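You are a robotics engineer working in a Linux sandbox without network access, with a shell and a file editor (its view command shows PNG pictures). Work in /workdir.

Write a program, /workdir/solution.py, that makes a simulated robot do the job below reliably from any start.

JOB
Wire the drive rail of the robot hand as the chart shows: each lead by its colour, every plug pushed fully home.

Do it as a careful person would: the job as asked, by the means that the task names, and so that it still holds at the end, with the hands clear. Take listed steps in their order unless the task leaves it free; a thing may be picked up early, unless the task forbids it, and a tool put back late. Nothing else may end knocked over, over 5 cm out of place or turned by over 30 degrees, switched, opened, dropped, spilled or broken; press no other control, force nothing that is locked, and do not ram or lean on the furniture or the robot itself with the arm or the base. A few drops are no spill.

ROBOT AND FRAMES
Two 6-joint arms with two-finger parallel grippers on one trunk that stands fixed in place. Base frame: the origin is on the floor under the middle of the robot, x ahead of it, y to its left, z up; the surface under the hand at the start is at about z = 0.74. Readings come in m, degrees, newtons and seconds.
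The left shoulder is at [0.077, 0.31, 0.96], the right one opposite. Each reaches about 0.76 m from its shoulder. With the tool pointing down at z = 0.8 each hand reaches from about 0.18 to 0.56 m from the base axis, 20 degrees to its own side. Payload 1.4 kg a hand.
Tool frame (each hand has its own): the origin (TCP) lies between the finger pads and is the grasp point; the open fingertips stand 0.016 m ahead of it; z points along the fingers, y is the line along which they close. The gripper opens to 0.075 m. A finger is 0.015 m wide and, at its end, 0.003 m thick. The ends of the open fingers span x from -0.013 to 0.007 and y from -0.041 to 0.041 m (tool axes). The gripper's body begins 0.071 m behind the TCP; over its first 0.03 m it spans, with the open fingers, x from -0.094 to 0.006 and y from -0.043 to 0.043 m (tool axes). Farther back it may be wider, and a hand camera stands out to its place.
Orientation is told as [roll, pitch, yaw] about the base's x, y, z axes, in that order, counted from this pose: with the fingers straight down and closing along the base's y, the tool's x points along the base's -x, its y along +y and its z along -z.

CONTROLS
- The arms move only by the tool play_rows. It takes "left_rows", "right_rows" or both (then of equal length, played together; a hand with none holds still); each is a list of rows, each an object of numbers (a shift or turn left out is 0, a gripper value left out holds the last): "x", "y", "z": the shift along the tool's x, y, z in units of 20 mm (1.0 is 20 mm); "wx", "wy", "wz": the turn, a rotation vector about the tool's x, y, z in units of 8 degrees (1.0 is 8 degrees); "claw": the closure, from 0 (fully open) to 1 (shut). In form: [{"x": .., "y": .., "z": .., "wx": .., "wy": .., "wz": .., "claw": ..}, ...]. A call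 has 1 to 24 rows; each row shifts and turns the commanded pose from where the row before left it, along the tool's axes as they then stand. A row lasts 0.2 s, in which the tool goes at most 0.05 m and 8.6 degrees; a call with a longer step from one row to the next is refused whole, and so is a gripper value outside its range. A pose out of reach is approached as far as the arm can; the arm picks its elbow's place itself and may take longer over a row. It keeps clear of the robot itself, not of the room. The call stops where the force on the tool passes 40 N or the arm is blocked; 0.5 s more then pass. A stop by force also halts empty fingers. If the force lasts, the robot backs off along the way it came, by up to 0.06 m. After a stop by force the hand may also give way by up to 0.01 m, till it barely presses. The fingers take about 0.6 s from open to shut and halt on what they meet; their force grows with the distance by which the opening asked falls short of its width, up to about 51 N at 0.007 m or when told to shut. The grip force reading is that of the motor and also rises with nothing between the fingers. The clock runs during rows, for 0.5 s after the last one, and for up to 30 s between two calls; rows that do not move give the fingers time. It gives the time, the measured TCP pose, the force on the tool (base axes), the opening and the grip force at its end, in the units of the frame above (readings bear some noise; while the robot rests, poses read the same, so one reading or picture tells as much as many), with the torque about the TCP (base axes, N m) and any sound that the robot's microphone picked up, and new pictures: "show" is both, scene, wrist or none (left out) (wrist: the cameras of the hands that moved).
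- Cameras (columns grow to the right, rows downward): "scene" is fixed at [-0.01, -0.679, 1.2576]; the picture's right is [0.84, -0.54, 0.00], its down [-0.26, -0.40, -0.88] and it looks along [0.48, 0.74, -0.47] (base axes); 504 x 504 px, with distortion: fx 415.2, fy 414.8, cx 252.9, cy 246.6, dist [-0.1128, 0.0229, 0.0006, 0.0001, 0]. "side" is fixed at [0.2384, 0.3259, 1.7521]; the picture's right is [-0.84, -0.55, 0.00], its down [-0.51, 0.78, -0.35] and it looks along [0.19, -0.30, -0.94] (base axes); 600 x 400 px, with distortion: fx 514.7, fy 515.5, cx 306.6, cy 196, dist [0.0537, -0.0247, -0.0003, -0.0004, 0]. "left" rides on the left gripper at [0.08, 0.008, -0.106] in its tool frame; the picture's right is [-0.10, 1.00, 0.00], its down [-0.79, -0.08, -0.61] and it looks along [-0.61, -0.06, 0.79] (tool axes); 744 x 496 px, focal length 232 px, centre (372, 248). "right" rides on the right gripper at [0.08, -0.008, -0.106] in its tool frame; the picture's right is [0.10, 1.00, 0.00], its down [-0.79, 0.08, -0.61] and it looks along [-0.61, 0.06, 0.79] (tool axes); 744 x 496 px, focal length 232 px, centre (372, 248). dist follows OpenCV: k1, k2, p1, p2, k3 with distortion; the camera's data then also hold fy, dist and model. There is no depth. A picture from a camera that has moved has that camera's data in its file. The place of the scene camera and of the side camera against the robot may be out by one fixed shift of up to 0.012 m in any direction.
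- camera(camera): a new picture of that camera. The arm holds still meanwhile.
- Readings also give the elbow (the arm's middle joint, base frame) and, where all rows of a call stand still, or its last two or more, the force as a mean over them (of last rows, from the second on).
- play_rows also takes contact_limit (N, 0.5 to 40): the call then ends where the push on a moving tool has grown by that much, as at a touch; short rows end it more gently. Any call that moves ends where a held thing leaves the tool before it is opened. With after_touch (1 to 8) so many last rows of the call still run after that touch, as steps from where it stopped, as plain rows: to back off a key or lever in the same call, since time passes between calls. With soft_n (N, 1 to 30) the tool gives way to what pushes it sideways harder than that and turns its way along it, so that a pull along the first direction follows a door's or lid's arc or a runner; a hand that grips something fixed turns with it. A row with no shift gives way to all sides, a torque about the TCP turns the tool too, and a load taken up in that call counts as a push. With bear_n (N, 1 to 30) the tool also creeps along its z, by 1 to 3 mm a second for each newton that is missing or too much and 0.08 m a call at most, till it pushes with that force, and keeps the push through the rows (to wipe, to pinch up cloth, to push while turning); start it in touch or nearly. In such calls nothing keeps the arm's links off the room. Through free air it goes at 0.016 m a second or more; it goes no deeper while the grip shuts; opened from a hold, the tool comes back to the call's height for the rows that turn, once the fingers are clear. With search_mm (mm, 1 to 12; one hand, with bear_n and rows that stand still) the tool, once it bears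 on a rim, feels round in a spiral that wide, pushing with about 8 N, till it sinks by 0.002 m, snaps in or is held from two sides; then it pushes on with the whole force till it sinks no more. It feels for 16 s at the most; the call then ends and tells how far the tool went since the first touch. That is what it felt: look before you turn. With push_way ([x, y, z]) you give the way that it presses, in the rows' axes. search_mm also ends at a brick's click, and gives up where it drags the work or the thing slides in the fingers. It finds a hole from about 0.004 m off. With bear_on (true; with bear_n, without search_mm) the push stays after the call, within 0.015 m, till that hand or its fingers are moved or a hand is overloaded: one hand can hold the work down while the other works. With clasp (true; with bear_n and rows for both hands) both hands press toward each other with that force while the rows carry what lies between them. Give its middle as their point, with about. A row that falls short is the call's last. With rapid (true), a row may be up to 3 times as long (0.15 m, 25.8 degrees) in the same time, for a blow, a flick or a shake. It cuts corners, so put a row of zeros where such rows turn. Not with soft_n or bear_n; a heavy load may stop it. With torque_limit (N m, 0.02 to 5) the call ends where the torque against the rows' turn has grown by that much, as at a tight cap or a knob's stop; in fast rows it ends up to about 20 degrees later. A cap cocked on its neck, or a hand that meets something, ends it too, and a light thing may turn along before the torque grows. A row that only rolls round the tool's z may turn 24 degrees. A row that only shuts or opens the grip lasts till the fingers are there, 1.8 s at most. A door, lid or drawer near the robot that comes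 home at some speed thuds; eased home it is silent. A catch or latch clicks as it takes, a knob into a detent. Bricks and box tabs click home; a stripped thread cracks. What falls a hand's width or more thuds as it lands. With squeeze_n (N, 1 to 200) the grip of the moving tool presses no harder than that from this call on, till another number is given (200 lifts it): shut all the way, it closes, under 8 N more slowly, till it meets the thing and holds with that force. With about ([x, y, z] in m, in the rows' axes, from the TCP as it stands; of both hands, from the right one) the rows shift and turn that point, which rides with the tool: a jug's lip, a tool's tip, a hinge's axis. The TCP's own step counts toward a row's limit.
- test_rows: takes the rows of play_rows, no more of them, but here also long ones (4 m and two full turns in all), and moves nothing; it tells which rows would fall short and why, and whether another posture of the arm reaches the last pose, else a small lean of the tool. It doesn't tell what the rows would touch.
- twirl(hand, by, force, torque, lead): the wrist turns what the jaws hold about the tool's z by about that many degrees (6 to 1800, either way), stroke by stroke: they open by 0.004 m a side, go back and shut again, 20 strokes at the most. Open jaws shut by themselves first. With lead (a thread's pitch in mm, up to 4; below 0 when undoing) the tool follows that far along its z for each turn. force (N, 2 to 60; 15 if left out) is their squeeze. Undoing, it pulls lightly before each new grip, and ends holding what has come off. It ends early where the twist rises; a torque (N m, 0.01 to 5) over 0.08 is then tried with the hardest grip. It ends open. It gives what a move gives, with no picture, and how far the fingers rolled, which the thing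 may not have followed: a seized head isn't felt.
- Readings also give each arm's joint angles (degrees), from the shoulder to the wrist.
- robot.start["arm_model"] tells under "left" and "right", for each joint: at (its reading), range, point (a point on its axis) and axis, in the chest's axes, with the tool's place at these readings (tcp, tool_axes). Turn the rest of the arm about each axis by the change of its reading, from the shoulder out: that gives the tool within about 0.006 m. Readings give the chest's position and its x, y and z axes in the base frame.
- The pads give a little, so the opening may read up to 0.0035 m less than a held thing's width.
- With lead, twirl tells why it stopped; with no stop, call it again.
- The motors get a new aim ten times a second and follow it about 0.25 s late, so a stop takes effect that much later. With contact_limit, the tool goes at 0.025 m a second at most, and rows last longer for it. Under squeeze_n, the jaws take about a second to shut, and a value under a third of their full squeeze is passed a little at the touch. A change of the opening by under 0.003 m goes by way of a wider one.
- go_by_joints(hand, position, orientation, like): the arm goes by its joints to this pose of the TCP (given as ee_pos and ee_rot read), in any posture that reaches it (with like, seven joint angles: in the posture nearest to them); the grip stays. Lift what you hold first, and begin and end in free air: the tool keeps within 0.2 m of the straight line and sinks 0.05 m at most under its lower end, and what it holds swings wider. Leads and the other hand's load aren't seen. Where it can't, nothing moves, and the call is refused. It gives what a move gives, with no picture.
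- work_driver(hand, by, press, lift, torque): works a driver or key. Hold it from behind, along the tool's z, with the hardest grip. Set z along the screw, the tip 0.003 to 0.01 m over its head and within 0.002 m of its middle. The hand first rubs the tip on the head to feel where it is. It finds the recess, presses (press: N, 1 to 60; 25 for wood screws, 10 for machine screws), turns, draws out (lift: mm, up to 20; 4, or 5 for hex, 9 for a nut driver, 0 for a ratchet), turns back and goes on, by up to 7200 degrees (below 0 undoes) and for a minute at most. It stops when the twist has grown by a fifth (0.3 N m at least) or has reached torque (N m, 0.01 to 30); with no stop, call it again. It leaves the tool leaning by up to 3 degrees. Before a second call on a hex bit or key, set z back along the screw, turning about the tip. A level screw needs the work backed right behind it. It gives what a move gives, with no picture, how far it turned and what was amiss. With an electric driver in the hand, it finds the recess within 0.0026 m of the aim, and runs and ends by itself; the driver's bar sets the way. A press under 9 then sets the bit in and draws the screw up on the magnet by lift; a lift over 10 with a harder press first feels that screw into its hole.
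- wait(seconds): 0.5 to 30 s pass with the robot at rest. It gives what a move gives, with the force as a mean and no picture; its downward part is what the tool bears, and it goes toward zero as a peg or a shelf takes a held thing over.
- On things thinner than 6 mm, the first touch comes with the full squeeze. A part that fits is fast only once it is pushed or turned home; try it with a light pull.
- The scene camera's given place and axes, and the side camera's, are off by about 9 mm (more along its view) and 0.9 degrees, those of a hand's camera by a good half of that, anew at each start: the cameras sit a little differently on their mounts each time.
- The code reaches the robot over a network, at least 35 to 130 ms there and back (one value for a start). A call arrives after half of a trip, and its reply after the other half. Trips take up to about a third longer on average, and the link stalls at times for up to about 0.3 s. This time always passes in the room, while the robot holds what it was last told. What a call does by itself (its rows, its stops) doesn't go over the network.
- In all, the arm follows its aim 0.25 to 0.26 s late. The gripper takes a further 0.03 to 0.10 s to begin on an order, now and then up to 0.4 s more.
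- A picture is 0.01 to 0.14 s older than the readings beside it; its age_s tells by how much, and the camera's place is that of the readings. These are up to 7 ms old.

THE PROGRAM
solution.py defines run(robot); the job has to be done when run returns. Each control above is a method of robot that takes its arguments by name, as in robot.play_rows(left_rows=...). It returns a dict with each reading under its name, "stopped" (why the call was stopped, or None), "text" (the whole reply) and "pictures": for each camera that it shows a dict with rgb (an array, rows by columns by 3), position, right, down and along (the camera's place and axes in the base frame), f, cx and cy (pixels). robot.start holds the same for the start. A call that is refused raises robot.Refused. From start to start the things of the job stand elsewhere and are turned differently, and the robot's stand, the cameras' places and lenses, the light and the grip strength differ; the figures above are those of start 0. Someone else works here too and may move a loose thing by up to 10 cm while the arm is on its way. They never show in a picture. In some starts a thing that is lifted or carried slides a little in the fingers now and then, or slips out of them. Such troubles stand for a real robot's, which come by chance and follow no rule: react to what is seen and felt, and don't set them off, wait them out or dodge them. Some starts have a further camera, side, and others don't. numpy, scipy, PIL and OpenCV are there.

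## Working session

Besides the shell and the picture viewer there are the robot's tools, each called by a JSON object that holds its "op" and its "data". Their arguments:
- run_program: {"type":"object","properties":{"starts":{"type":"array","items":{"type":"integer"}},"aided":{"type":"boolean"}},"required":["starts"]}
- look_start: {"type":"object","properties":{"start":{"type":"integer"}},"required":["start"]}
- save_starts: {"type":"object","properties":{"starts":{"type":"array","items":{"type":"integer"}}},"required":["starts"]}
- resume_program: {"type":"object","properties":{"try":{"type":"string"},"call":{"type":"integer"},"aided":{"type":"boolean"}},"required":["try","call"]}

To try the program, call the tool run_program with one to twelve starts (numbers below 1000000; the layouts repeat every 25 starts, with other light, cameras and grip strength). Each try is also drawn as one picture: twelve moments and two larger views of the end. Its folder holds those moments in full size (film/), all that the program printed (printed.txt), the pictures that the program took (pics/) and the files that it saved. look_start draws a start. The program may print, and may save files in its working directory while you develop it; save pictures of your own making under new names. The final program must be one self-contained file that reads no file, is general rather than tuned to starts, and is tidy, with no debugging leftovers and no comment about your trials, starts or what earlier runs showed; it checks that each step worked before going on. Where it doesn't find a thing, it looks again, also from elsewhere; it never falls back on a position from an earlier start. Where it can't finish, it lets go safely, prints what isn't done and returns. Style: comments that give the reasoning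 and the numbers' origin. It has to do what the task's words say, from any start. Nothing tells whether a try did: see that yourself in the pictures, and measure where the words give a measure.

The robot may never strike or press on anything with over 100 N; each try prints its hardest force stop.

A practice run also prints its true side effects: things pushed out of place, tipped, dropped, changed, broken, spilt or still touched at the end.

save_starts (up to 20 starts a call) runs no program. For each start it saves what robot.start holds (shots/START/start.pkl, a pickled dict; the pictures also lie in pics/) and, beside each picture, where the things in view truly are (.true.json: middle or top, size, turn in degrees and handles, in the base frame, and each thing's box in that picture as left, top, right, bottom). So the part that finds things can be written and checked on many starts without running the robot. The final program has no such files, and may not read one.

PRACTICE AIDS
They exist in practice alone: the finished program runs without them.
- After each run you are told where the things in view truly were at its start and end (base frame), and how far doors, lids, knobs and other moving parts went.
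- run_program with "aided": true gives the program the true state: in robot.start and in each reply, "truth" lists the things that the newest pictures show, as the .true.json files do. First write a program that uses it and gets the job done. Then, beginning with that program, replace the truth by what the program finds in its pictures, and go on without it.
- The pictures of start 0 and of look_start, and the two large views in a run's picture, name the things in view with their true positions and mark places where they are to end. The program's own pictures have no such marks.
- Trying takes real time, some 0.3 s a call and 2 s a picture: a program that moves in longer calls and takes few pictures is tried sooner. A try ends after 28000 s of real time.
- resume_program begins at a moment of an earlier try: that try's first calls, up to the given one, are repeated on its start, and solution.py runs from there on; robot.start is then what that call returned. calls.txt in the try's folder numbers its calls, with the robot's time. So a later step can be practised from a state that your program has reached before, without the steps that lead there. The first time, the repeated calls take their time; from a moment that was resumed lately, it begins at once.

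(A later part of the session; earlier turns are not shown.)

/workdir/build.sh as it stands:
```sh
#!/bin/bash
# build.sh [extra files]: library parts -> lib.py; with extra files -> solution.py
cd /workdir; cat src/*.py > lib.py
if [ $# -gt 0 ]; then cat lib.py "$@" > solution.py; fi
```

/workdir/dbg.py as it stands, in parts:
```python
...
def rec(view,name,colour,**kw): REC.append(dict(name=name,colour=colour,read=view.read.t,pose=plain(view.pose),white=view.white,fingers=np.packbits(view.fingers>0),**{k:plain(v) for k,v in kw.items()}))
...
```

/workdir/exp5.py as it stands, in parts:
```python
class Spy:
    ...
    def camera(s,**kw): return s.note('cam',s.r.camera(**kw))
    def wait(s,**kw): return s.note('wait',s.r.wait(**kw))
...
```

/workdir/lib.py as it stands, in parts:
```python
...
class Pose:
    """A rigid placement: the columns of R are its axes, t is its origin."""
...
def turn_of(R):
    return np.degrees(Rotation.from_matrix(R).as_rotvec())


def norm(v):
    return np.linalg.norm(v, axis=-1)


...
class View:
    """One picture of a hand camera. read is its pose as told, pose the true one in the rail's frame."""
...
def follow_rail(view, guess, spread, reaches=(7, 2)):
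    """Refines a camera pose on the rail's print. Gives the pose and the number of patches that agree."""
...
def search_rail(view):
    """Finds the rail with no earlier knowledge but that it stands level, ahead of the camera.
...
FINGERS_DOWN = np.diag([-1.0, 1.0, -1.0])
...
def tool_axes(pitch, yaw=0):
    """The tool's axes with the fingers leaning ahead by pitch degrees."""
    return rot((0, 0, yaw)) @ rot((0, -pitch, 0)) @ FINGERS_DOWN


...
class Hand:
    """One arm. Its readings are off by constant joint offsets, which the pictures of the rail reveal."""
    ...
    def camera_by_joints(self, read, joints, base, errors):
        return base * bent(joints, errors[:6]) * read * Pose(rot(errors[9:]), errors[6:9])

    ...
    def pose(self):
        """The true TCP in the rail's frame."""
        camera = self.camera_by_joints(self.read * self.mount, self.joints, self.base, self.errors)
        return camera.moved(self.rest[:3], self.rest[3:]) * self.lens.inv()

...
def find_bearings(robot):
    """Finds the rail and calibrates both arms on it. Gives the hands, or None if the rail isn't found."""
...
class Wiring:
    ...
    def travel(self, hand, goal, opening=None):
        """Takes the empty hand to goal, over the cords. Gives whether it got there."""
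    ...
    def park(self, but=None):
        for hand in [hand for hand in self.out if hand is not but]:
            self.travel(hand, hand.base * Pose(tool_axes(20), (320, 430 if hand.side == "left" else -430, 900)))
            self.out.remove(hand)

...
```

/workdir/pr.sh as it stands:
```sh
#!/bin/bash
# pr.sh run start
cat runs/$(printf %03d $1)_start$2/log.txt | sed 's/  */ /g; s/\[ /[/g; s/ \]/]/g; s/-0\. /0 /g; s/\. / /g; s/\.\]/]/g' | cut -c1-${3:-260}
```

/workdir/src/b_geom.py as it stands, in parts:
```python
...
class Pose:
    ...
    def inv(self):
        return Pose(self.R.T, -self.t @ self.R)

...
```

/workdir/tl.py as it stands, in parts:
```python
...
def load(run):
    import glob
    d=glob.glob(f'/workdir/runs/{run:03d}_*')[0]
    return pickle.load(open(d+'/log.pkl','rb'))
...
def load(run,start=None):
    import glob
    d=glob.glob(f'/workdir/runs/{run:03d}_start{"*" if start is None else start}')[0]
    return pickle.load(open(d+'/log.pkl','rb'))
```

{"op": "run_program", "data": {"starts": [12,13,14,15,16,17,18,19,20,21,22,24]}}

```text
start 12: the program ran to its end; ended at 1453 s after 953 calls; force stops 1, the hardest at 47 N; side effects: none; picture: runs/014_start12/film.png
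truly, at the start (base frame, m): red lead middle [0.381, 0.311, 0.743]; red plug middle [0.486, 0.282, 0.747], turned -118.0 degrees; red plug middle [0.463, 0.239, 0.747], turned -118.0 degrees; yellow lead middle [0.371, 0.112, 0.744]; yellow plug middle [0.443, 0.188, 0.747], turned -56.0 degrees; yellow plug middle [0.465, 0.152, 0.747], turned -55.0 degrees; blue lead middle [0.341, 0.046, 0.744]; blue plug middle [0.436, 0.058, 0.747], turned -98.0 degrees; blue plug middle [0.437, 0.012, 0.747], turned -95.0 degrees; green lead middle [0.408, -0.053, 0.743]; green plug middle [0.497, -0.054, 0.747], turned -106.0 degrees; green plug middle [0.483, -0.1, 0.747], turned -106.0 degrees; green lead middle [0.307, -0.181, 0.746]; green plug middle [0.389, -0.138, 0.747], turned -75.0 degrees; green plug middle [0.389, -0.177, 0.747], turned -70.0 degrees; green lead middle [0.331, -0.239, 0.745]
truly, at the end (base frame, m): red lead middle [0.442, 0.178, 0.763]; red plug middle [0.532, 0.285, 0.78], turned -90.0 degrees; red plug middle [0.531, 0.07, 0.781], turned -92.0 degrees; yellow lead middle [0.461, 0.116, 0.766]; yellow plug middle [0.532, 0.206, 0.78], turned 92.0 degrees; yellow plug middle [0.533, 0.031, 0.78], turned 89.0 degrees; blue lead middle [0.446, 0.066, 0.761]; blue plug middle [0.534, 0.134, 0.78], turned -90.0 degrees; blue plug middle [0.534, -0.007, 0.78], turned -90.0 degrees; green lead middle [0.449, -0.074, 0.77]; green plug middle [0.533, -0.045, 0.78], turned -90.0 degrees; green plug middle [0.533, -0.102, 0.78], turned -90.0 degrees; green lead middle [0.426, -0.167, 0.767]; green plug middle [0.533, -0.142, 0.78], turned -90.0 degrees; green plug middle [0.478, -0.222, 0.748], turned -98.0 degrees; green lead middle [0.455, -0.231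, 0.76]
seated 13 real 3222 NOSNAP=1 STOP=2 pinch:=7 turn=1

start 13: the simulator could not run this start; take another

start 14: the program ran to its end; ended at 1330 s after 871 calls; force stops 0; side effects: none; picture: runs/014_start14/film.png
truly, at the start (base frame, m): red lead middle [0.393, 0.306, 0.743]; red plug middle [0.499, 0.281, 0.747], turned -116.0 degrees; red plug middle [0.478, 0.238, 0.747], turned -116.0 degrees; yellow lead middle [0.36, 0.137, 0.743]; yellow plug middle [0.462, 0.154, 0.747], turned -94.0 degrees; yellow plug middle [0.459, 0.106, 0.747], turned -94.0 degrees; blue lead middle [0.391, -0.005, 0.743]; blue plug middle [0.464, 0.057, 0.747], turned -68.0 degrees; blue plug middle [0.491, 0.014, 0.747], turned -66.0 degrees; green lead middle [0.352, -0.031, 0.745]; green plug middle [0.441, -0.044, 0.747], turned -112.0 degrees; green plug middle [0.419, -0.086, 0.747], turned -112.0 degrees; green lead middle [0.369, -0.169, 0.743]; green plug middle [0.452, -0.136, 0.747], turned -84.0 degrees; green plug middle [0.456, -0.184, 0.747], turned -84.0 degrees; green lead middle [0.307, -0.243, 0.743]
truly, at the end (base frame, m): red lead middle [0.442, 0.178, 0.762]; red plug middle [0.531, 0.285, 0.78], turned -89.0 degrees; red plug middle [0.53, 0.07, 0.781], turned -91.0 degrees; yellow lead middle [0.453, 0.11, 0.76]; yellow plug middle [0.534, 0.207, 0.78], turned -90.0 degrees; yellow plug middle [0.534, 0.031, 0.78], turned -90.0 degrees; blue lead middle [0.445, 0.063, 0.765]; blue plug middle [0.534, 0.134, 0.78], turned -89.0 degrees; blue plug middle [0.534, -0.007, 0.78], turned -90.0 degrees; green lead middle [0.449, -0.073, 0.77]; green plug middle [0.533, -0.045, 0.78], turned -90.0 degrees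; green plug middle [0.533, -0.102, 0.78], turned -90.0 degrees; green lead middle [0.449, -0.169, 0.77]; green plug middle [0.533, -0.142, 0.78], turned -90.0 degrees; green plug middle [0.534, -0.196, 0.78], turned -90.0 degrees; green lead middle [0.449, -0.262, 0.77]
seated 14 real 2887 pinch:=11 turn=5

start 15: the program ran to its end; ended at 994 s after 632 calls; force stops 0; side effects: none; picture: runs/014_start15/film.png
truly, at the start (base frame, m): red lead middle [0.305, 0.43, 0.743]; red plug middle [0.409, 0.4, 0.747], turned -119.0 degrees; red plug middle [0.386, 0.358, 0.747], turned -119.0 degrees; yellow lead middle [0.31, 0.232, 0.743]; yellow plug middle [0.388, 0.3, 0.747], turned -62.0 degrees; yellow plug middle [0.41, 0.257, 0.747], turned -62.0 degrees; blue lead middle [0.355, 0.116, 0.743]; blue plug middle [0.432, 0.125, 0.747], turned -71.0 degrees; blue plug middle [0.447, 0.079, 0.747], turned -71.0 degrees; green lead middle [0.293, 0.028, 0.743]; green plug middle [0.356, 0.09, 0.747], turned -61.0 degrees; green plug middle [0.379, 0.048, 0.747], turned -61.0 degrees; green lead middle [0.342, -0.1, 0.743]; green plug middle [0.421, -0.061, 0.747], turned -80.0 degrees; green plug middle [0.43, -0.108, 0.747], turned -80.0 degrees; green lead middle [0.23, -0.203, 0.743]
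truly, at the end (base frame, m): red lead middle [0.392, 0.278, 0.763]; red plug middle [0.48, 0.385, 0.781], turned -90.0 degrees; red plug middle [0.481, 0.169, 0.781], turned -91.0 degrees; yellow lead middle [0.395, 0.219, 0.76]; yellow plug middle [0.483, 0.307, 0.78], turned -90.0 degrees; yellow plug middle [0.484, 0.131, 0.78], turned -91.0 degrees; blue lead middle [0.406, 0.182, 0.761]; blue plug middle [0.484, 0.234, 0.78], turned -90.0 degrees; blue plug middle [0.484, 0.093, 0.78], turned -90.0 degrees; green lead middle [0.398, 0.027, 0.771]; green plug middle [0.483, 0.055, 0.78], turned -90.0 degrees; green plug middle [0.482, -0.002, 0.78], turned -90.0 degrees; green lead middle [0.399, -0.069, 0.77]; green plug middle [0.483, -0.042, 0.78], turned -90.0 degrees; green plug middle [0.483, -0.096, 0.78], turned -90.0 degrees; green lead middle [0.399, -0.258, 0.77]
seated 14 real 2324 miss=1 STOP=2 pinch:=3 turn=2

start 16: the program did not end by itself; ended at 260 s after 181 calls; force stops 0; side effects: none; picture: runs/014_start16/film.png
truly, at the start (base frame, m): red lead middle [0.381, 0.412, 0.743]; red plug middle [0.487, 0.439, 0.747], turned -89.0 degrees; red plug middle [0.488, 0.391, 0.747], turned -89.0 degrees; yellow lead middle [0.326, 0.316, 0.743]; yellow plug middle [0.43, 0.326, 0.747], turned -98.0 degrees; yellow plug middle [0.423, 0.279, 0.747], turned -98.0 degrees; blue lead middle [0.383, 0.146, 0.743]; blue plug middle [0.445, 0.219, 0.747], turned -60.0 degrees; blue plug middle [0.481, 0.18, 0.747], turned -58.0 degrees; green lead middle [0.382, 0.117, 0.747]; green plug middle [0.468, 0.083, 0.747], turned -126.0 degrees; green plug middle [0.436, 0.053, 0.747], turned -119.0 degrees; green lead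 middle [0.408, -0.029, 0.743]; green plug middle [0.496, -0.016, 0.747], turned -98.0 degrees; green plug middle [0.489, -0.064, 0.747], turned -98.0 degrees; green lead middle [0.364, -0.146, 0.743]
truly, at the end (base frame, m): red lead middle [0.381, 0.412, 0.743]; red plug middle [0.487, 0.439, 0.747], turned -89.0 degrees; red plug middle [0.488, 0.391, 0.747], turned -89.0 degrees; yellow lead middle [0.326, 0.316, 0.743]; yellow plug middle [0.43, 0.326, 0.747], turned -98.0 degrees; yellow plug middle [0.423, 0.279, 0.747], turned -98.0 degrees; blue lead middle [0.383, 0.146, 0.743]; blue plug middle [0.445, 0.219, 0.747], turned -59.0 degrees; blue plug middle [0.481, 0.18, 0.747], turned -58.0 degrees; green lead middle [0.449, 0.078, 0.77]; green plug middle [0.533, 0.106, 0.78], turned -91.0 degrees; green plug middle [0.533, 0.049, 0.78], turned -91.0 degrees; green lead middle [0.408, -0.029, 0.743]; green plug middle [0.496, -0.016, 0.747], turned -98.0 degrees; green plug middle [0.489, -0.064, 0.747], turned -98.0 degrees; green lead middle [0.364, -0.146, 0.743]

start 17: the program ran to its end; ended at 1104 s after 676 calls; force stops 0; side effects: none; picture: runs/014_start17/film.png
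truly, at the start (base frame, m): red lead middle [0.376, 0.325, 0.743]; red plug middle [0.484, 0.335, 0.747], turned -98.0 degrees; red plug middle [0.478, 0.287, 0.747], turned -98.0 degrees; yellow lead middle [0.354, 0.211, 0.743]; yellow plug middle [0.457, 0.221, 0.747], turned -98.0 degrees; yellow plug middle [0.451, 0.174, 0.747], turned -98.0 degrees; blue lead middle [0.375, 0.016, 0.743]; blue plug middle [0.469, 0.046, 0.747], turned -87.0 degrees; blue plug middle [0.472, -0.002, 0.747], turned -87.0 degrees; green lead middle [0.406, -0.082, 0.743]; green plug middle [0.486, -0.043, 0.747], turned -80.0 degrees; green plug middle [0.494, -0.09, 0.747], turned -80.0 degrees; green lead middle [0.32, -0.199, 0.743]; green plug middle [0.396, -0.154, 0.747], turned -75.0 degrees; green plug middle [0.408, -0.2, 0.747], turned -75.0 degrees; green lead middle [0.402, -0.241, 0.743]
truly, at the end (base frame, m): red lead middle [0.442, 0.177, 0.763]; red plug middle [0.532, 0.285, 0.78], turned -89.0 degrees; red plug middle [0.532, 0.069, 0.78], turned -90.0 degrees; yellow lead middle [0.445, 0.12, 0.761]; yellow plug middle [0.534, 0.207, 0.78], turned -90.0 degrees; yellow plug middle [0.534, 0.031, 0.78], turned -90.0 degrees; blue lead middle [0.426, -0.005, 0.754]; blue plug middle [0.492, 0.065, 0.747], turned -65.0 degrees; blue plug middle [0.534, -0.007, 0.78], turned -89.0 degrees; green lead middle [0.449, -0.074, 0.769]; green plug middle [0.533, -0.045, 0.78], turned -90.0 degrees; green plug middle [0.533, -0.102, 0.78], turned -90.0 degrees; green lead middle [0.449, -0.169, 0.771]; green plug middle [0.533, -0.142, 0.781], turned -90.0 degrees; green plug middle [0.533, -0.196, 0.78], turned -90.0 degrees; green lead middle [0.45, -0.271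, 0.77]
seated 13 real 2441 miss=1 STOP=1 pinch:=2 gone=19

start 18: the simulator could not run this start; take another

start 19: the simulator could not run this start; take another

start 20: the program ran to its end; ended at 1113 s after 708 calls; force stops 0; side effects: none; picture: runs/014_start20/film.png
truly, at the start (base frame, m): red lead middle [0.338, 0.435, 0.743]; red plug middle [0.446, 0.419, 0.747], turned -111.0 degrees; red plug middle [0.429, 0.375, 0.747], turned -111.0 degrees; yellow lead middle [0.398, 0.255, 0.743]; yellow plug middle [0.498, 0.282, 0.747], turned -88.0 degrees; yellow plug middle [0.5, 0.234, 0.747], turned -88.0 degrees; blue lead middle [0.34, 0.187, 0.746]; blue plug middle [0.433, 0.182, 0.748], turned 92.0 degrees; blue plug middle [0.417, 0.134, 0.747], turned 50.0 degrees; green lead middle [0.368, 0.08, 0.743]; green plug middle [0.453, 0.054, 0.747], turned -122.0 degrees; green plug middle [0.427, 0.013, 0.747], turned -123.0 degrees; green lead middle [0.39, -0.037, 0.743]; green plug middle [0.475, -0.061, 0.747], turned -121.0 degrees; green plug middle [0.45, -0.102, 0.747], turned -121.0 degrees; green lead middle [0.407, -0.208, 0.743]
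truly, at the end (base frame, m): red lead middle [0.442, 0.277, 0.764]; red plug middle [0.531, 0.385, 0.781], turned -89.0 degrees; red plug middle [0.531, 0.169, 0.78], turned -91.0 degrees; yellow lead middle [0.444, 0.22, 0.763]; yellow plug middle [0.534, 0.307, 0.78], turned -90.0 degrees; yellow plug middle [0.534, 0.131, 0.78], turned -91.0 degrees; blue lead middle [0.461, 0.163, 0.763]; blue plug middle [0.533, 0.234, 0.78], turned 91.0 degrees; blue plug middle [0.534, 0.093, 0.78], turned 89.0 degrees; green lead middle [0.448, 0.028, 0.77]; green plug middle [0.533, 0.055, 0.78], turned -90.0 degrees; green plug middle [0.531, -0.001, 0.78], turned -91.0 degrees; green lead middle [0.449, -0.069, 0.77]; green plug middle [0.533, -0.042, 0.78], turned -90.0 degrees; green plug middle [0.533, -0.096, 0.78], turned -90.0 degrees; green lead middle [0.449, -0.163, 0.77]
seated 14 real 2631 STOP=2 pinch:=2 turn=1 gone=6

start 21: the program ran to its end; ended at 1085 s after 706 calls; force stops 0; side effects: none; picture: runs/014_start21/film.png
truly, at the start (base frame, m): red lead middle [0.343, 0.294, 0.743]; red plug middle [0.447, 0.264, 0.747], turned -119.0 degrees; red plug middle [0.424, 0.222, 0.747], turned -119.0 degrees; yellow lead middle [0.323, 0.118, 0.743]; yellow plug middle [0.412, 0.172, 0.747], turned -72.0 degrees; yellow plug middle [0.426, 0.126, 0.747], turned -72.0 degrees; blue lead middle [0.288, 0.065, 0.745]; blue plug middle [0.385, 0.062, 0.747], turned -102.0 degrees; blue plug middle [0.379, 0.027, 0.747], turned -101.0 degrees; green lead middle [0.361, -0.045, 0.743]; green plug middle [0.449, -0.04, 0.747], turned -103.0 degrees; green plug middle [0.439, -0.087, 0.747], turned -103.0 degrees; green lead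 middle [0.282, -0.145, 0.743]; green plug middle [0.368, -0.123, 0.747], turned -92.0 degrees; green plug middle [0.366, -0.171, 0.747], turned -92.0 degrees; green lead middle [0.27, -0.283, 0.743]
truly, at the end (base frame, m): red lead middle [0.392, 0.177, 0.763]; red plug middle [0.481, 0.285, 0.781], turned -90.0 degrees; red plug middle [0.482, 0.069, 0.78], turned -90.0 degrees; yellow lead middle [0.394, 0.119, 0.762]; yellow plug middle [0.484, 0.207, 0.78], turned -90.0 degrees; yellow plug middle [0.484, 0.031, 0.78], turned -91.0 degrees; blue lead middle [0.396, 0.063, 0.761]; blue plug middle [0.484, 0.134, 0.78], turned -90.0 degrees; blue plug middle [0.484, -0.007, 0.78], turned -90.0 degrees; green lead middle [0.399, -0.074, 0.77]; green plug middle [0.483, -0.045, 0.78], turned -89.0 degrees; green plug middle [0.483, -0.102, 0.78], turned -90.0 degrees; green lead middle [0.399, -0.17, 0.768]; green plug middle [0.483, -0.142, 0.78], turned -90.0 degrees; green plug middle [0.483, -0.196, 0.78], turned -89.0 degrees; green lead middle [0.399, -0.265, 0.768]
seated 14 real 2561 NOSNAP=2 pinch:=6

start 22: the program ran to its end; ended at 1385 s after 932 calls; force stops 1, the hardest at 40 N; side effects: none; picture: runs/014_start22/film.png
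truly, at the start (base frame, m): red lead middle [0.332, 0.436, 0.743]; red plug middle [0.439, 0.416, 0.747], turned -113.0 degrees; red plug middle [0.42, 0.372, 0.747], turned -113.0 degrees; yellow lead middle [0.344, 0.243, 0.743]; yellow plug middle [0.442, 0.273, 0.747], turned -85.0 degrees; yellow plug middle [0.447, 0.225, 0.747], turned -85.0 degrees; blue lead middle [0.332, 0.168, 0.743]; blue plug middle [0.43, 0.154, 0.747], turned -113.0 degrees; blue plug middle [0.411, 0.11, 0.747], turned -113.0 degrees; green lead middle [0.271, 0.034, 0.743]; green plug middle [0.341, 0.087, 0.747], turned -68.0 degrees; green plug middle [0.359, 0.042, 0.747], turned -71.0 degrees; green lead middle [0.349, -0.012, 0.743]; green plug middle [0.437, -0.02, 0.747], turned -111.0 degrees; green plug middle [0.42, -0.065, 0.747], turned -111.0 degrees; green lead middle [0.241, -0.215, 0.743]
truly, at the end (base frame, m): red lead middle [0.391, 0.278, 0.767]; red plug middle [0.481, 0.385, 0.781], turned -89.0 degrees; red plug middle [0.481, 0.17, 0.78], turned -92.0 degrees; yellow lead middle [0.393, 0.22, 0.77]; yellow plug middle [0.483, 0.307, 0.78], turned -90.0 degrees; yellow plug middle [0.483, 0.131, 0.78], turned -90.0 degrees; blue lead middle [0.395, 0.161, 0.761]; blue plug middle [0.482, 0.234, 0.78], turned -90.0 degrees; blue plug middle [0.484, 0.093, 0.78], turned -91.0 degrees; green lead middle [0.401, 0.03, 0.762]; green plug middle [0.483, 0.055, 0.78], turned -90.0 degrees; green plug middle [0.483, -0.001, 0.779], turned -92.0 degrees; green lead middle [0.399, -0.069, 0.77]; green plug middle [0.483, -0.042, 0.78], turned -90.0 degrees; green plug middle [0.483, -0.096, 0.78], turned -90.0 degrees; green lead middle [0.399, -0.257, 0.774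]
seated 14 real 2954 miss=6 NOSNAP=2 STOP=3 pinch:=9 turn=3

start 24: the simulator could not run this start; take another
```

```bash
cd /workdir; cp solution.py sol_v3.py; ls runs | grep 014; ls runs/014_start16 | grep -v '^[dm][0-9]'; cat runs/014_start16/printed.txt | tail -5; ./pr.sh 14 16 150 | tail -6; tail -3 runs/014_start16/calls.txt; for s in 12 14 15 17 20 21 22; do echo "== $s"; ./pr.sh 14 $s 200 | grep -E 'seats|PAIR' | tr '\n' ' ' | sed 's/ PAIR//g; s/seats//g'; echo; done
```

```text
014_start12
014_start13
014_start14
014_start15
014_start16
014_start17
014_start18
014_start19
014_start20
014_start21
014_start22
014_start24
calls.txt
film
film.png
log.txt
pics
printed.txt
solution.py
 m26 survey rryygggbb n 46
 pair [8 595.7 1890.2]
 travel off [-15.8 17.9 -0.5]
 m27 gone yyggggggggbbb n 0
 m28 survey gggggbb n 0
 travel off [-16.1 7 -0.3]
179 258.8 s play_rows
180 259.6 s play_rows
181 259.6 s camera
== 12
 ok  ok  ok   0: -0.1/0.93 78: -0.9/0.60 151: 0.5/0.79   216: 0.7/0.88 254: -0.1/1.00 151: 0.7/0.53 292: 0.5/0.97   292: 0.5/0.92 330: 0.3/0.90 387: 0.1/0.95 427: 0.0/0.99 481: -0.6/0.73   481: -0.6/0.97 521: 0.0/0.00 575: -0.1/0.89 615: 0.0/0.99 669: 0.1/1.00 
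== 14
 ok  ok  ok  ok   0: -5.6/0.20 78: -1.0/0.02 151: 3.4/0.01   216: -0.9/0.95 254: 0.0/1.00 151: 0.9/0.46 292: 0.3/0.99   292: 0.3/0.97 330: 0.4/0.98 387: 0.5/0.88 427: 0.3/0.92 481: 0.5/0.91   481: 0.2/0.99 521: 0.2/0.97 575: 0.4/0.92 615: -0.3/0.97 669: 0.1/0.91 
== 15
 ok  ok  ok  ok   0: -0.3/1.00 78: 0.1/0.62 151: 0.5/0.86   216: 0.4/0.89 254: 0.3/0.98 151: 0.7/0.69 292: 0.5/0.92   292: 0.4/0.99 330: 0.4/0.85 387: -1.1/0.97 427: 0.5/0.90 481: 0.2/0.95   481: 0.0/0.95 521: -0.0/0.91 575: -0.0/0.91 615: -0.1/0.98 669: -0.4/0.99 
== 17
 ok  ok  ok  ok   0: 0.2/0.93 78: 0.7/0.59 151: 0.0/0.00   216: -7.4/0.06 254: 0.0/0.00 151: 0.0/0.00 292: 0.0/0.00   292: 3.6/0.74 330: 3.9/0.88 387: 4.4/0.95 427: 5.2/0.73 481: 5.4/0.59   481: 0.2/0.97 521: 0.3/0.96 575: 0.5/0.91 615: 0.5/0.96 669: 0.4/0.94 
== 20
 ok  ok  ok  ok   0: 0.1/0.93 78: 0.8/0.57 151: 0.3/0.75   216: 0.2/0.99 254: 0.5/1.00 151: 0.3/0.49 292: 0.6/0.97   292: 0.0/0.00 330: -3.9/0.05 387: -0.7/0.16 427: 16.7/0.50 481: 15.3/0.48   481: 0.1/0.98 521: 0.2/0.94 575: 0.1/0.78 615: 0.2/0.99 669: 0.2/0.80 
== 21
 ok  ok  ok  ok   0: -0.3/0.95 78: 0.8/0.56 151: 0.5/0.77   216: 0.5/0.99 254: 0.4/0.99 151: 0.6/0.59 292: 0.6/0.96   292: 0.5/0.91 330: -0.1/0.89 387: 0.2/0.99 427: -0.0/0.89 481: -0.1/0.89   481: -0.0/0.99 521: -0.1/0.89 575: 0.4/0.86 615: 0.4/0.95 669: 0.2/0.94 
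== 22
 ok  ok  ok  ok   0: 0.1/0.94 78: 0.2/0.61 151: -2.2/0.85   216: 0.5/0.99 254: -0.4/0.93 151: -1.9/0.71 292: 0.5/0.82   292: 0.5/0.92 330: 0.3/0.95 387: -0.7/0.84 427: 0.4/0.97 481: 0.1/0.97   481: 0.3/0.99 521: 0.4/0.96 575: -0.1/0.94 615: 0.4/0.99 669: 0.3/0.97 
```

```bash
cd /workdir && for s in 12 14 15 16 17 20 21 22; do echo "== $s: $(grep -c 'travel off' runs/014_start$s/log.txt) off, n0 maps $(grep -E '^ m' runs/014_start$s/log.txt | grep -cE ' n [0-9]$')"; done; ./pr.sh 14 16 130 | grep -vE 'carry|^ in ' | sed -n '1,200p' | cut -c1-125 | tail -48; grep '^cal' runs/014_start16/log.txt | tr '\n' ' '
```

```text
== 12: 8 off, n0 maps 0
== 14: 18 off, n0 maps 1
== 15: 2 off, n0 maps 0
== 16: 29 off, n0 maps 9
== 17: 38 off, n0 maps 22
== 20: 34 off, n0 maps 14
== 21: 27 off, n0 maps 0
== 22: 2 off, n0 maps 0
 travel off [10.2 10.2 3.3]
 m9 survey rryyggggggbb n 44
 travel off [-14.1 -13.6 -0.1]
 travel off [-10.1 10.5 0.1]
 m10 survey ryyggggggbb n 40
 plan 0:2.0 78:1.4 151:0.2 427:0.0 521:11.1 615:0.7
== ('green', 427, 481)
 pair [10.3 572.1 1853.5]
 m11 gone yggggggggbbb n 0
 m12 survey ryggggggbb n 0
 travel off [4.6 -10.3 2.3]
 travel off [10.8 13.6 2.3]
 m13 survey rryyggggggbb n 43
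 travel off [-13.4 -11.3 3.4]
 m14 survey rryygggbb n 47
 pair [8.1 596.1 1897.4]
 travel off [-15.7 19.5 1]
 m15 gone yyggggggggbbb n 0
 travel off [5.1 -7.8 -4.1]
 m16 survey ggggggbb n 39
 travel off [-15.2 7.9 6.3]
 m17 survey rryyggggggbb n 43
 travel off [16.3 -15.6 3.1]
 m18 survey rryyggggbb n 46
 pair [8 562.2 1821]
 travel off [-3.7 -9.8 -2.3]
 travel off [-17.4 16.5 0.8]
 m19 gone yyggggggggbb n 0
 m20 survey yygggb n 0
 travel off [10 -10.5 -0.2]
 travel off [8.4 11 2]
 m21 survey rryyggggggbb n 39
 travel off [-10.7 -13.7 0.7]
 m22 survey rryygggbb n 44
 pair [17.4 600.7 1887.5]
 travel off [-18.1 19.4 1.1]
 m23 gone yggggggggbb n 0
 m24 survey yyggggbb n 0
 travel off [4.5 -9.9 -0]
 travel off [9.9 15.3 5.3]
 m25 survey rryyggggggbb n 44
 travel off [-13.1 -12.1 1.6]
 m26 survey rryygggbb n 46
 pair [8 595.7 1890.2]
 travel off [-15.8 17.9 -0.5]
 m27 gone yyggggggggbbb n 0
 m28 survey gggggbb n 0
 travel off [-16.1 7 -0.3]
cal left 52 left joints allow a turn about the tool's z of: [140.0, -110.0] | right joints allow a turn about the tool's z of: [100.0, -140.0] cal right 49 left joints allow a turn about the tool's z of: [140.0, -110.0] | right joints allow a turn about the tool's z of: [100.0, -140.0] cal left 39 left joints allow a turn about the tool's z of: [110.0, -130.0] | right joints allow a turn about the tool's z of: [80.0, -160.0] cal right 49 left joints allow a turn about the tool's z of: [110.0, -130.0] | right joints allow a turn about the tool's z of: [80.0, -160.0] cal left 40 left joints allow a turn about the tool's z of: [100.0, -140.0] | right joints allow a turn about the tool's z of: [70.0, -170.0] cal right 32 left joints allow a turn about the tool's z of: [100.0, -140.0] | right joints allow a turn about the tool's z of: [70.0, -170.0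] cal left 33 left joints allow a turn about the tool's z of: [80.0, -160.0] | right joints allow a turn about the tool's z of: [40.0, -200.0] cal right 34 left joints allow a turn about the tool's z of: [80.0, -160.0] | right joints allow a turn about the tool's z of: [40.0, -200.0] cal left 37 left joints allow a turn about the tool's z of: [140.0, -100.0] | right joints allow a turn about the tool's z of: [90.0, -150.0] cal right 41 left joints allow a turn about the tool's z of: [140.0, -100.0] | right joints allow a turn about the tool's z of: [90.0, -150.0] cal left 30 left joints allow a turn about the tool's z of: [190.0, -50.0] | right joints allow a turn about the tool's z of: [150.0, -90.0] cal right 21 left joints allow a turn about the tool's z of: [190.0, -50.0] | right joints allow a turn about the tool's z of: [150.0, -90.0] cal left 30 left joints allow a turn about the tool's z of: [170.0, -80.0] | right joints allow a turn about the tool's z of: [130.0, -120.0] cal right 39 left joints allow a turn about the tool's z of: [170.0, -80.0] | right joints allow a turn about the tool's z of: [130.0, -120.0] cal left 46 left joints allow a turn about the tool's z of: [150.0, -90.0] | right joints allow a turn about the tool's z of: [120.0, -120.0] cal right 42 left joints allow a turn about the tool's z of: [150.0, -90.0] | right joints allow a turn about the tool's z of: [120.0, -120.0] 
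```

```bash
cd /workdir && ./pr.sh 14 16 130 | grep -v '^cal' | sed 's/| *left joints.*//; s/left joints allow.*//; s/right joints allow.*//' | head -26; python - <<'E'
import pickle,numpy as np
from lib import *
np.set_printoptions(suppress=True,precision=1,linewidth=160)
R,M=pickle.load(open('runs/014_start21/rec.pkl','rb'))
k=0
for i,(side,a,r,q,f,n,t,txt) in enumerate(M):
    a=Pose(*a[1:]); r=Pose(*r[1:])
    if norm(a.t-r.t)>9 and r.t[2]>850 and k<14: k+=1; print(i,side,f'{t:.0f}',n,r.t,a.t-r.t,turn_of(a.R@r.R.T),q,f)
E
```

```text
 travel off [4.2 -9.8 -1.7]
 travel off [-8.8 -13 2.7]
 m1 survey rryygggggbb n 50
 travel off [10.6 9.9 3.5]
 m2 survey rryyggggggggbb n 45
 travel off [-16.1 -13.2 -0.1]
 travel off [-8.6 12.5 -1.3]
 m3 survey ryyggggggggbb n 44
 plan 0:2.0 78:1.4 151:0.1 330:0.0 427:11.3 521:11.1 615:0.7
== ('green', 330, 387)
 pair [2.4 599.8 1732.7]
 travel off [4.8 -10.5 3]
 travel off [15.3 14.9 2.7]
 m4 green 387 crowd 0.000 left [-109.9 -381.2 6.6] [1 -1 -28.4] ryyggggggggbb n 36
 64 l d1 hover: [-97.4 -388.4 5.6] [-0.6 -0.5 -28.5] share 0.98 moved [1.1 -1.1 -1.2] w 24.5 n 29 
 68 l d2 shut: [-96.5 -387.5 6.7] [0.2 -0.1 -28.5] share 0.83 heel 1.33 covered 0.00 held [-14 0 23.4] w 15.1 n 20 left joints all
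 carry [-2 -0.6 -2.3] w 15.1 
 carry [-0.6 4.1 0.3] w 15.1 
 carry [-2.6 2.5 0.8] w 15.1 
 73 l d3 standoff: [-30.9 -386.4 41] [0.3 0.2 -0] share 0.79 px 1.24 slid [-0.6 0 -0.6] da [0 -1.7 -0.1] covered 0.00 w 15.1 n 39 
 in [-1.4 -0.2 0] F10 [9.7 2.2 1.5] F16 [13.3 3.5 2.2] F21 [18.2 4.3 2.6]S F26 [20 5.4 3.4] F0 [14.5 1.4 0.4]
 m5 partner [15.2 853.8 1705.2] len 291/299 rryygggggggbb n 43
 m6 green 330 crowd 0.000 left [-25.5 -339.7 6.6] [0.7 -0.5 3.8] rgggggbb n 44
 100 l d4 hover: [-12 -338.8 7.2] [-0.9 -0.9 3.6] share 1.00 moved [0.5 0 0.5] w 24.7 n 33 
 104 l d5 shut: [-12.3 -338 7.2] [0.3 -0.1 3.5] share 0.70 heel 1.82 covered 0.00 held [-11.8 0 21.9] w 15.1 n 25 left joints allo
 carry [-1.1 0.8 -2.8] w 15.1 
```

```bash
cd /workdir && sed -i 's/| cut/| sed "s\/|\\? *\\(left\\|right\\) joints allow.*\/\/" | cut/' pr.sh; cat pr.sh | tail -1 | cut -c1-250; ./pr.sh 14 20 110 | grep -B2 -E ' n [0-9]$' | head -20; python - <<'E'
import pickle,numpy as np
from lib import *
np.set_printoptions(suppress=True,precision=1,linewidth=160)
R,M=pickle.load(open('runs/014_start20/rec.pkl','rb'))
mp=[r for r in R if r['colour'] is None]
import re
L=[l for l in open('runs/014_start20/log.txt') if l.startswith(' m') and l[2].isdigit()]
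for r,l in zip(mp,L):
    if l.strip().endswith('n 0') or len(l)<0: print(l.split()[0],r['read'],r['pose'][2]-r['read'])
print([ (r['pose'][2]-r['read']) for r in mp[:6]])
E
```

```text
cat runs/$(printf %03d $1)_start$2/log.txt | sed 's/  */ /g; s/\[ /[/g; s/ \]/]/g; s/-0\. /0 /g; s/\. / /g; s/\.\]/]/g' | sed "s/|\? *\(left\|right\) joints allow.*//" | cut -c1-${3:-260}
 m12 partner [86.9 123.6 487.6] len 297/303 rryygggggggbb n 38
 m13 partner [17.6 53.5 415.6] len 282/291 ryygggggggbb n 48
 m14 gone yyggggggbb n 0
 m15 partner [1150.8 2201.2 4160] len 294/297 rryyygggggggbbb n 0
--
 m17 partner [85.5 128.9 522.5] len 297/302 rryygggggggbb n 40
 m18 partner [16.8 50.3 421.2] len 285/291 ryygggggggbb n 48
 m19 gone yyggggggbb n 0
 m20 partner [1277.1 2286.5 4362.9] len 291/297 rryygggggggbb n 0
--
 m22 partner [86.8 126.1 500.7] len 297/303 rryygggggggbb n 39
 m23 partner [18.8 57.7 435.3] len 282/291 ryygggggggbb n 49
 m24 gone yyggggggbb n 0
 m25 partner [1253.7 2286.1 4359.3] len 291/297 rryygggggggbb n 0
--
 m27 partner [83.1 120.6 489.1] len 297/303 rryygggggggbb n 39
 m28 partner [19.4 53.7 419.4] len 285/291 ryygggggggbb n 48
 m29 gone yyggggggbb n 0
 m30 partner [1169.8 2181.2 4150.8] len 294/297 rryyygggggggbbb n 0
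--
m14 [355.1  -5.6 968.2] [-541.3 -380.8 -743.8]
m15 [ 261.8   19.9 1029.1] [-540.7 -379.5 -744.3]
m19 [356.   -6.4 968.6] [-541.3 -380.8 -743.8]
m20 [ 260.6   21.2 1029.4] [-540.7 -379.5 -744.3]
m24 [355.1  -6.1 968.2] [-541.3 -380.8 -743.8]
m25 [ 261.2   22.2 1028.6] [-540.7 -379.5 -744.3]
m29 [357.   -6.3 968.9] [-541.3 -380.9 -743.9]
m30 [ 261.7   21.8 1030.7] [-540.7 -379.5 -744.2]
m34 [355.3  -4.9 967.9] [-541.4 -380.9 -743.8]
m35 [ 261.9   20.9 1029.6] [-540.7 -379.5 -744.3]
m39 [354.4  -4.5 968.4] [-541.4 -380.9 -743.8]
m40 [ 261.2   22.5 1029.5] [-540.7 -379.5 -744.3]
m44 [355.1  -4.5 968.3] [-541.3 -380.9 -743.8]
m94 [382.7  -3.4 958.4] [-555.  -382.3 -744.1]
[array([-543.2, -385.9, -740.6]), array([-541.3, -378.3, -744.4]), array([-556.3, -384. , -745.9]), array([-542.1, -379.6, -743.1]), array([-541.9, -379.2, -745.3]), array([-540.8, -378.1, -746. ])]
```

```bash
cd /workdir && cat > rl.py <<'E'
# helpers to reload views of a run: V=load_run(run,start); V.map(n) / V.close(n) -> View with pose, plugs, fingers
from lib import *
import pickle,glob,json
from PIL import Image
np.set_printoptions(suppress=True,precision=1,linewidth=170)
def P(x): return Pose(*x[1:]) if isinstance(x,tuple) and len(x)==3 and isinstance(x[0],str) else x
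def ang(p): return Rotation.from_matrix(p.R).as_euler('xyz',degrees=True)
def tang(p): return Rotation.from_matrix(p.R@FINGERS_DOWN).as_euler('xyz',degrees=True)
class load_run:
    def __init__(s,run,st):
        s.d=f'runs/{int(run):03d}_start{st}'; s.R,s.M=pickle.load(open(s.d+'/rec.pkl','rb'))
        s.files={}
        for f in sorted(glob.glob(s.d+'/pics/*.json')):
            if 'left' in f or 'right' in f: s.files.setdefault(tuple(np.round(1000*np.array(json.load(open(f))['position']),1)),f)
        s.maps=[r for r in s.R if r['colour'] is None]; s.closes=[r for r in s.R if r['colour']]
    def view(s,r):
        f=s.files[tuple(np.round(r['read'],1))]; p=json.load(open(f)); p['rgb']=np.array(Image.open(f[:-5]+'.png').convert('RGB'))
        v=View(p,r['white']); v.pose=P(r['pose']); v.fingers=np.unpackbits(r['fingers']).reshape(v.grey.shape).astype(np.float32); v.file=f; v.r={k:P(x) for k,x in r.items()}
        if 'plugs' in r: v.plugs={c:[P(x) for x in l] for c,l in r['plugs'].items()}
        return v
    def map(s,n): return s.view(s.maps[n-1])
    def close(s,n): return s.view(s.closes[n-1])
def show(v,k=1): return cv2.resize(np.clip((v.rgb/255)**.75*280,0,255).astype(np.uint8),None,fx=k,fy=k,interpolation=cv2.INTER_CUBIC)[::-1,::-1,::-1].copy()
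E
python - <<'E'
from rl import *
V=load_run(14,20)
for n in (12,13,14,15,94):
    v=V.map(n); p,a=search_rail(v); print(n,v.file[-15:],a,p.t-v.pose.t,turn_of(p.R@v.pose.R.T), json.load(open(v.file))['age_s'])
V=load_run(14,17)
L=[l for l in open(V.d+'/log.txt') if l.startswith(' m') and l[2].isdigit()]
ns=[i+1 for i,l in enumerate(L) if l.strip().endswith('n 0')]; print(ns)
for n in ns[:2]+ns[-2:]:
    v=V.map(n); p,a=search_rail(v); print(n,v.file[-15:],v.read.t,a,p.t-v.pose.t,turn_of(p.R@v.pose.R.T))
E
```

```text
12 s/108_left.json 39 [-0.9  0.  -1.2] [ 0.  -0.2 -0. ] 0.098
13 s/111_left.json 48 [-0.1  0.  -0.1] [-0. -0. -0.] 0.082
14 s/115_left.json 35 [-5.2  3.8 -7.2] [ 1.7  1.5 -0.1] 0.096
15 s/118_left.json 41 [ 3.  -3.3  6. ] [-0.8 -1.4  0. ] 0.107
94 /760_right.json 34 [-1.  -0.2 -5.2] [-1.3  2.2  0.1] 0.099
[4, 10, 11, 14, 15, 18, 19, 22, 23, 26, 32, 75, 76, 79, 80, 83, 84, 87, 88, 91, 93, 94]
4 /032_right.json [367.9 -17.2 969.7] 40 [-6.9 -6.4 -8.4] [-1.9  2.7  0. ]
10 s/094_left.json [391.2  45.5 969. ] 33 [ -5.9   7.7 -10.9] [1.9 3.  0.2]
93 s/724_left.json [448.4  82.7 957.8] 24 [-24.8  12.1 -27.4] [3.4 7.8 0. ]
94 /729_right.json [ 461.2 -106.9  958. ] 5 [-90.6 183.1  43.1] [ 3.9 -2.7  2.9]
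```

```bash
cd /workdir && python - <<'E'
from rl import *
class X: pass
for st,ns in ((20,(11,12,13,14,15,16,94)),(17,(3,4,5,10,93,94))):
    V=load_run(14,st); r=X(); r.start=pickle.load(open(f'shots/{st}/start.pkl','rb')); H={s:Hand(r,s) for s in('left','right')}
    for n in ns:
        v=V.map(n); side='left' if 'left' in v.file else 'right'; tool=v.read*H[side].mount.inv()
        i=min((i for i,m in enumerate(V.M) if m[0]==side),key=lambda i:norm(V.M[i][2][2]-tool.t))
        m=V.M[i]; pm=[x for x in V.M[:i] if x[0]==side][-1]
        print(st,n,side[0],'rows',m[5],'step',(P(m[2]).t-P(pm[2]).t)/m[5],'lag',P(m[1]).t-P(m[2]).t,turn_of(P(m[1]).R@P(m[2]).R.T),'drift',tool.t-P(m[2]).t,turn_of(tool.R@P(m[2]).R.T),m[3])
E
```

```text
20 11 l rows 3 step [ -7.4 -22.9   0.4] lag [ 1.3 -0.   0.1] [ 0.1 -0.2 -0.1] drift [ 0.1  0.1 -0.2] [ 0.2 -0.2  0.1] [50.7 39.8 58.1 71.8 98.3 50.7]
20 12 l rows 5 step [-1.9 28.2 -0.2] lag [ 1.7 -1.6  1.9] [-0.6 -0.3 -0.6] drift [-0.1 -0.3  0.2] [-0.4  0.1 -0.1] [37.1 13.9 96.3 58.3 95.9 37.7]
20 13 l rows 3 step [ 27.2 -22.2   0.4] lag [ 0.2 -0.8 -0.1] [ 0.2 -0.1 -0.2] drift [-0.3 -0.1 -0.3] [-0.1  0.1 -0. ] [37.7 38.7 60.  69.2 96.  37.8]
20 14 l rows 3 step [ 11.6 -11.1 -24.1] lag [-0.6 -1.8  1.3] [ 0.   0.3 -0.4] drift [-0.9 -0.5  0.1] [ 0.1 -0.1 -0.2] [36.7 63.3 31.9 77.8 91.9 37.7]
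20 15 l rows 4 step [-21.4   6.8  17.4] lag [1.2 0.  0.9] [-0.2 -0.6 -0.1] drift [-0.1 -0.5 -0.4] [-0.1 -0.  -0. ] [42.6 30.5 73.1 65.5 97.1 42.4]
20 16 l rows 3 step [ -7.4 -22.9   0.4] lag [ 1.3 -0.   0.1] [ 0.1 -0.2 -0.1] drift [-0.  -0.2 -0.3] [-0.1  0.  -0. ] [50.7 39.8 58.1 71.8 98.3 50.7]
20 94 r rows 1 step [ 1.1 -5.1 -2.2] lag [0. 0. 0.] [0. 0. 0.] drift [-0.   0.5 -1.7] [ 0. -0.  0.] [35.1 70.6 16.7 82.3 97.1 35.6]
17 3 r rows 1 step [  6.6 -11.1  -0.3] lag [ 1.2 -1.7 -0.5] [-0.7 -0.3 -0.3] drift [-0.2  0.1  0.3] [0. 0. 0.] [ -9.4   2.3 109.2  53.7  86.1  -6.9]
17 4 r rows 11 step [ 9.7 30.4 -6. ] lag [-1.2 -6.2 -5.3] [-1.1  0.7 -0.9] drift [-0.2  0.2 -1.5] [-0.   0.2  0. ] [34.2 59.3 37.9 74.2 93.9 35.4]
17 5 r rows 1 step [  4.  -10.6  -1.4] lag [ 0.3 -1.1  0.6] [-1.  -0.4 -0.2] drift [0.1 0.2 0.2] [ 0.1  0.  -0. ] [ -9.6   2.7 109.   53.4  86.   -6.9]
17 10 l rows 4 step [ 29.5  -3.  -17.3] lag [-3.4  1.4 -2.1] [ 0.2  1.3 -0.6] drift [ 0.2 -0.3 -0.1] [ 0.  -0.1  0. ] [29.8 61.2 35.4 75.  92.  31.9]
17 93 l rows 5 step [ -3.3 -31.1   1.1] lag [-6.7  0.7 -6.2] [ 0.4  1.2 -0. ] drift [ 2.2 -1.2 -2.4] [-0.1 -0.4  0.1] [24.4 68.6 18.5 74.6 96.9 24.7]
17 94 r rows 1 step [-0.3 11.2  4.1] lag [ 0.2  1.6 -0.4] [0.4 0.3 0.2] drift [0.3 0.3 0.6] [ 0.1 -0.1  0.1] [21.5 58.  38.2 59.6 97.4 22.8]
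```

```bash
cd /workdir && cat > exp9.py <<'E'

def run(robot):
    hands = find_bearings(robot); h = hands[0]; w = Wiring(hands); w.park(but=h)
    for x,y,z,p in ((290,30,1029,12),(355,-5,968,5),(262,20,1029,12),(400,45,968,5),(262,120,1029,12)):
        axes=tool_axes(p); goal=h.base*Pose(axes,np.array([x,y,z])-axes@h.mount.t)
        w.travel(h,goal); out=[]
        for k in range(3):
            pic=robot.camera(camera='left')['pictures']['left']; v=View(pic)
            guess=h.camera_by_joints(v.read,h.joints,h.base,h.errors)
            pose,n=follow_rail(v,guess,(10,3),(9,9,6,2))
            out.append(f"{pic['age_s']:.2f} n{n} {(pose*h.mount.inv()).t-(guess*h.mount.inv()).t} {turn_of(pose.R@guess.R.T)[:2]}")
            if k==1: robot.wait(seconds=1)
        print(int(h.angles[2]),*out)
E
./build.sh dbg.py exp9.py
```

```text
(no output)
```

{"op": "run_program", "data": {"starts": [20]}}

```text
start 20: the program ran to its end; ended at 58 s after 41 calls; force stops 0; side effects: none; picture: runs/015_start20/film.png
truly, at the start (base frame, m): red lead middle [0.338, 0.435, 0.743]; red plug middle [0.446, 0.419, 0.747], turned -111.0 degrees; red plug middle [0.429, 0.375, 0.747], turned -111.0 degrees; yellow lead middle [0.398, 0.255, 0.743]; yellow plug middle [0.498, 0.282, 0.747], turned -88.0 degrees; yellow plug middle [0.5, 0.234, 0.747], turned -88.0 degrees; blue lead middle [0.34, 0.187, 0.746]; blue plug middle [0.433, 0.182, 0.748], turned 92.0 degrees; blue plug middle [0.417, 0.134, 0.747], turned 50.0 degrees; green lead middle [0.368, 0.08, 0.743]; green plug middle [0.453, 0.054, 0.747], turned -122.0 degrees; green plug middle [0.427, 0.013, 0.747], turned -123.0 degrees; green lead middle [0.39, -0.037, 0.743]; green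 plug middle [0.475, -0.061, 0.747], turned -121.0 degrees; green plug middle [0.45, -0.102, 0.747], turned -121.0 degrees; green lead middle [0.407, -0.208, 0.743]
truly, at the end (base frame, m): red lead middle [0.338, 0.435, 0.743]; red plug middle [0.446, 0.419, 0.747], turned -111.0 degrees; red plug middle [0.429, 0.375, 0.747], turned -111.0 degrees; yellow lead middle [0.398, 0.255, 0.743]; yellow plug middle [0.498, 0.282, 0.747], turned -88.0 degrees; yellow plug middle [0.5, 0.234, 0.747], turned -88.0 degrees; blue lead middle [0.34, 0.187, 0.746]; blue plug middle [0.433, 0.182, 0.748], turned 92.0 degrees; blue plug middle [0.417, 0.134, 0.747], turned 50.0 degrees; green lead middle [0.368, 0.08, 0.743]; green plug middle [0.453, 0.054, 0.747], turned -122.0 degrees; green plug middle [0.427, 0.013, 0.747], turned -123.0 degrees; green lead middle [0.39, -0.037, 0.743]; green plug middle [0.475, -0.061, 0.747], turned -121.0 degrees; green plug middle [0.45, -0.102, 0.747], turned -121.0 degrees; green lead middle [0.407, -0.208, 0.743]
63 0.09 n45 [-1.7  2.2 -0.7] [ 0.5 -0. ] 0.09 n46 [-1.5  2.3 -0.9] [0.5 0. ] 0.10 n46 [-1.6  2.4 -0.8] [0.5 0. ]
19 0.11 n0 [0. 0. 0.] [0. 0.] 0.11 n41 [-5.4  7.5 -3.4] [ 0.2 -0.6] 0.08 n41 [-5.4  7.5 -3.4] [ 0.2 -0.6]
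70 0.08 n0 [0. 0. 0.] [0. 0.] 0.09 n0 [0. 0. 0.] [0. 0.] 0.10 n46 [-2.5  0.7 -1.6] [0.5 0.1]
19 0.11 n0 [0. 0. 0.] [0. 0.] 0.11 n0 [0. 0. 0.] [0. 0.] 0.10 n0 [0. 0. 0.] [0. 0.]
91 0.08 n0 [0. 0. 0.] [0. 0.] 0.10 n0 [0. 0. 0.] [0. 0.] 0.11 n47 [-1.9  0.3 -0.2] [0.3 0.2]
```

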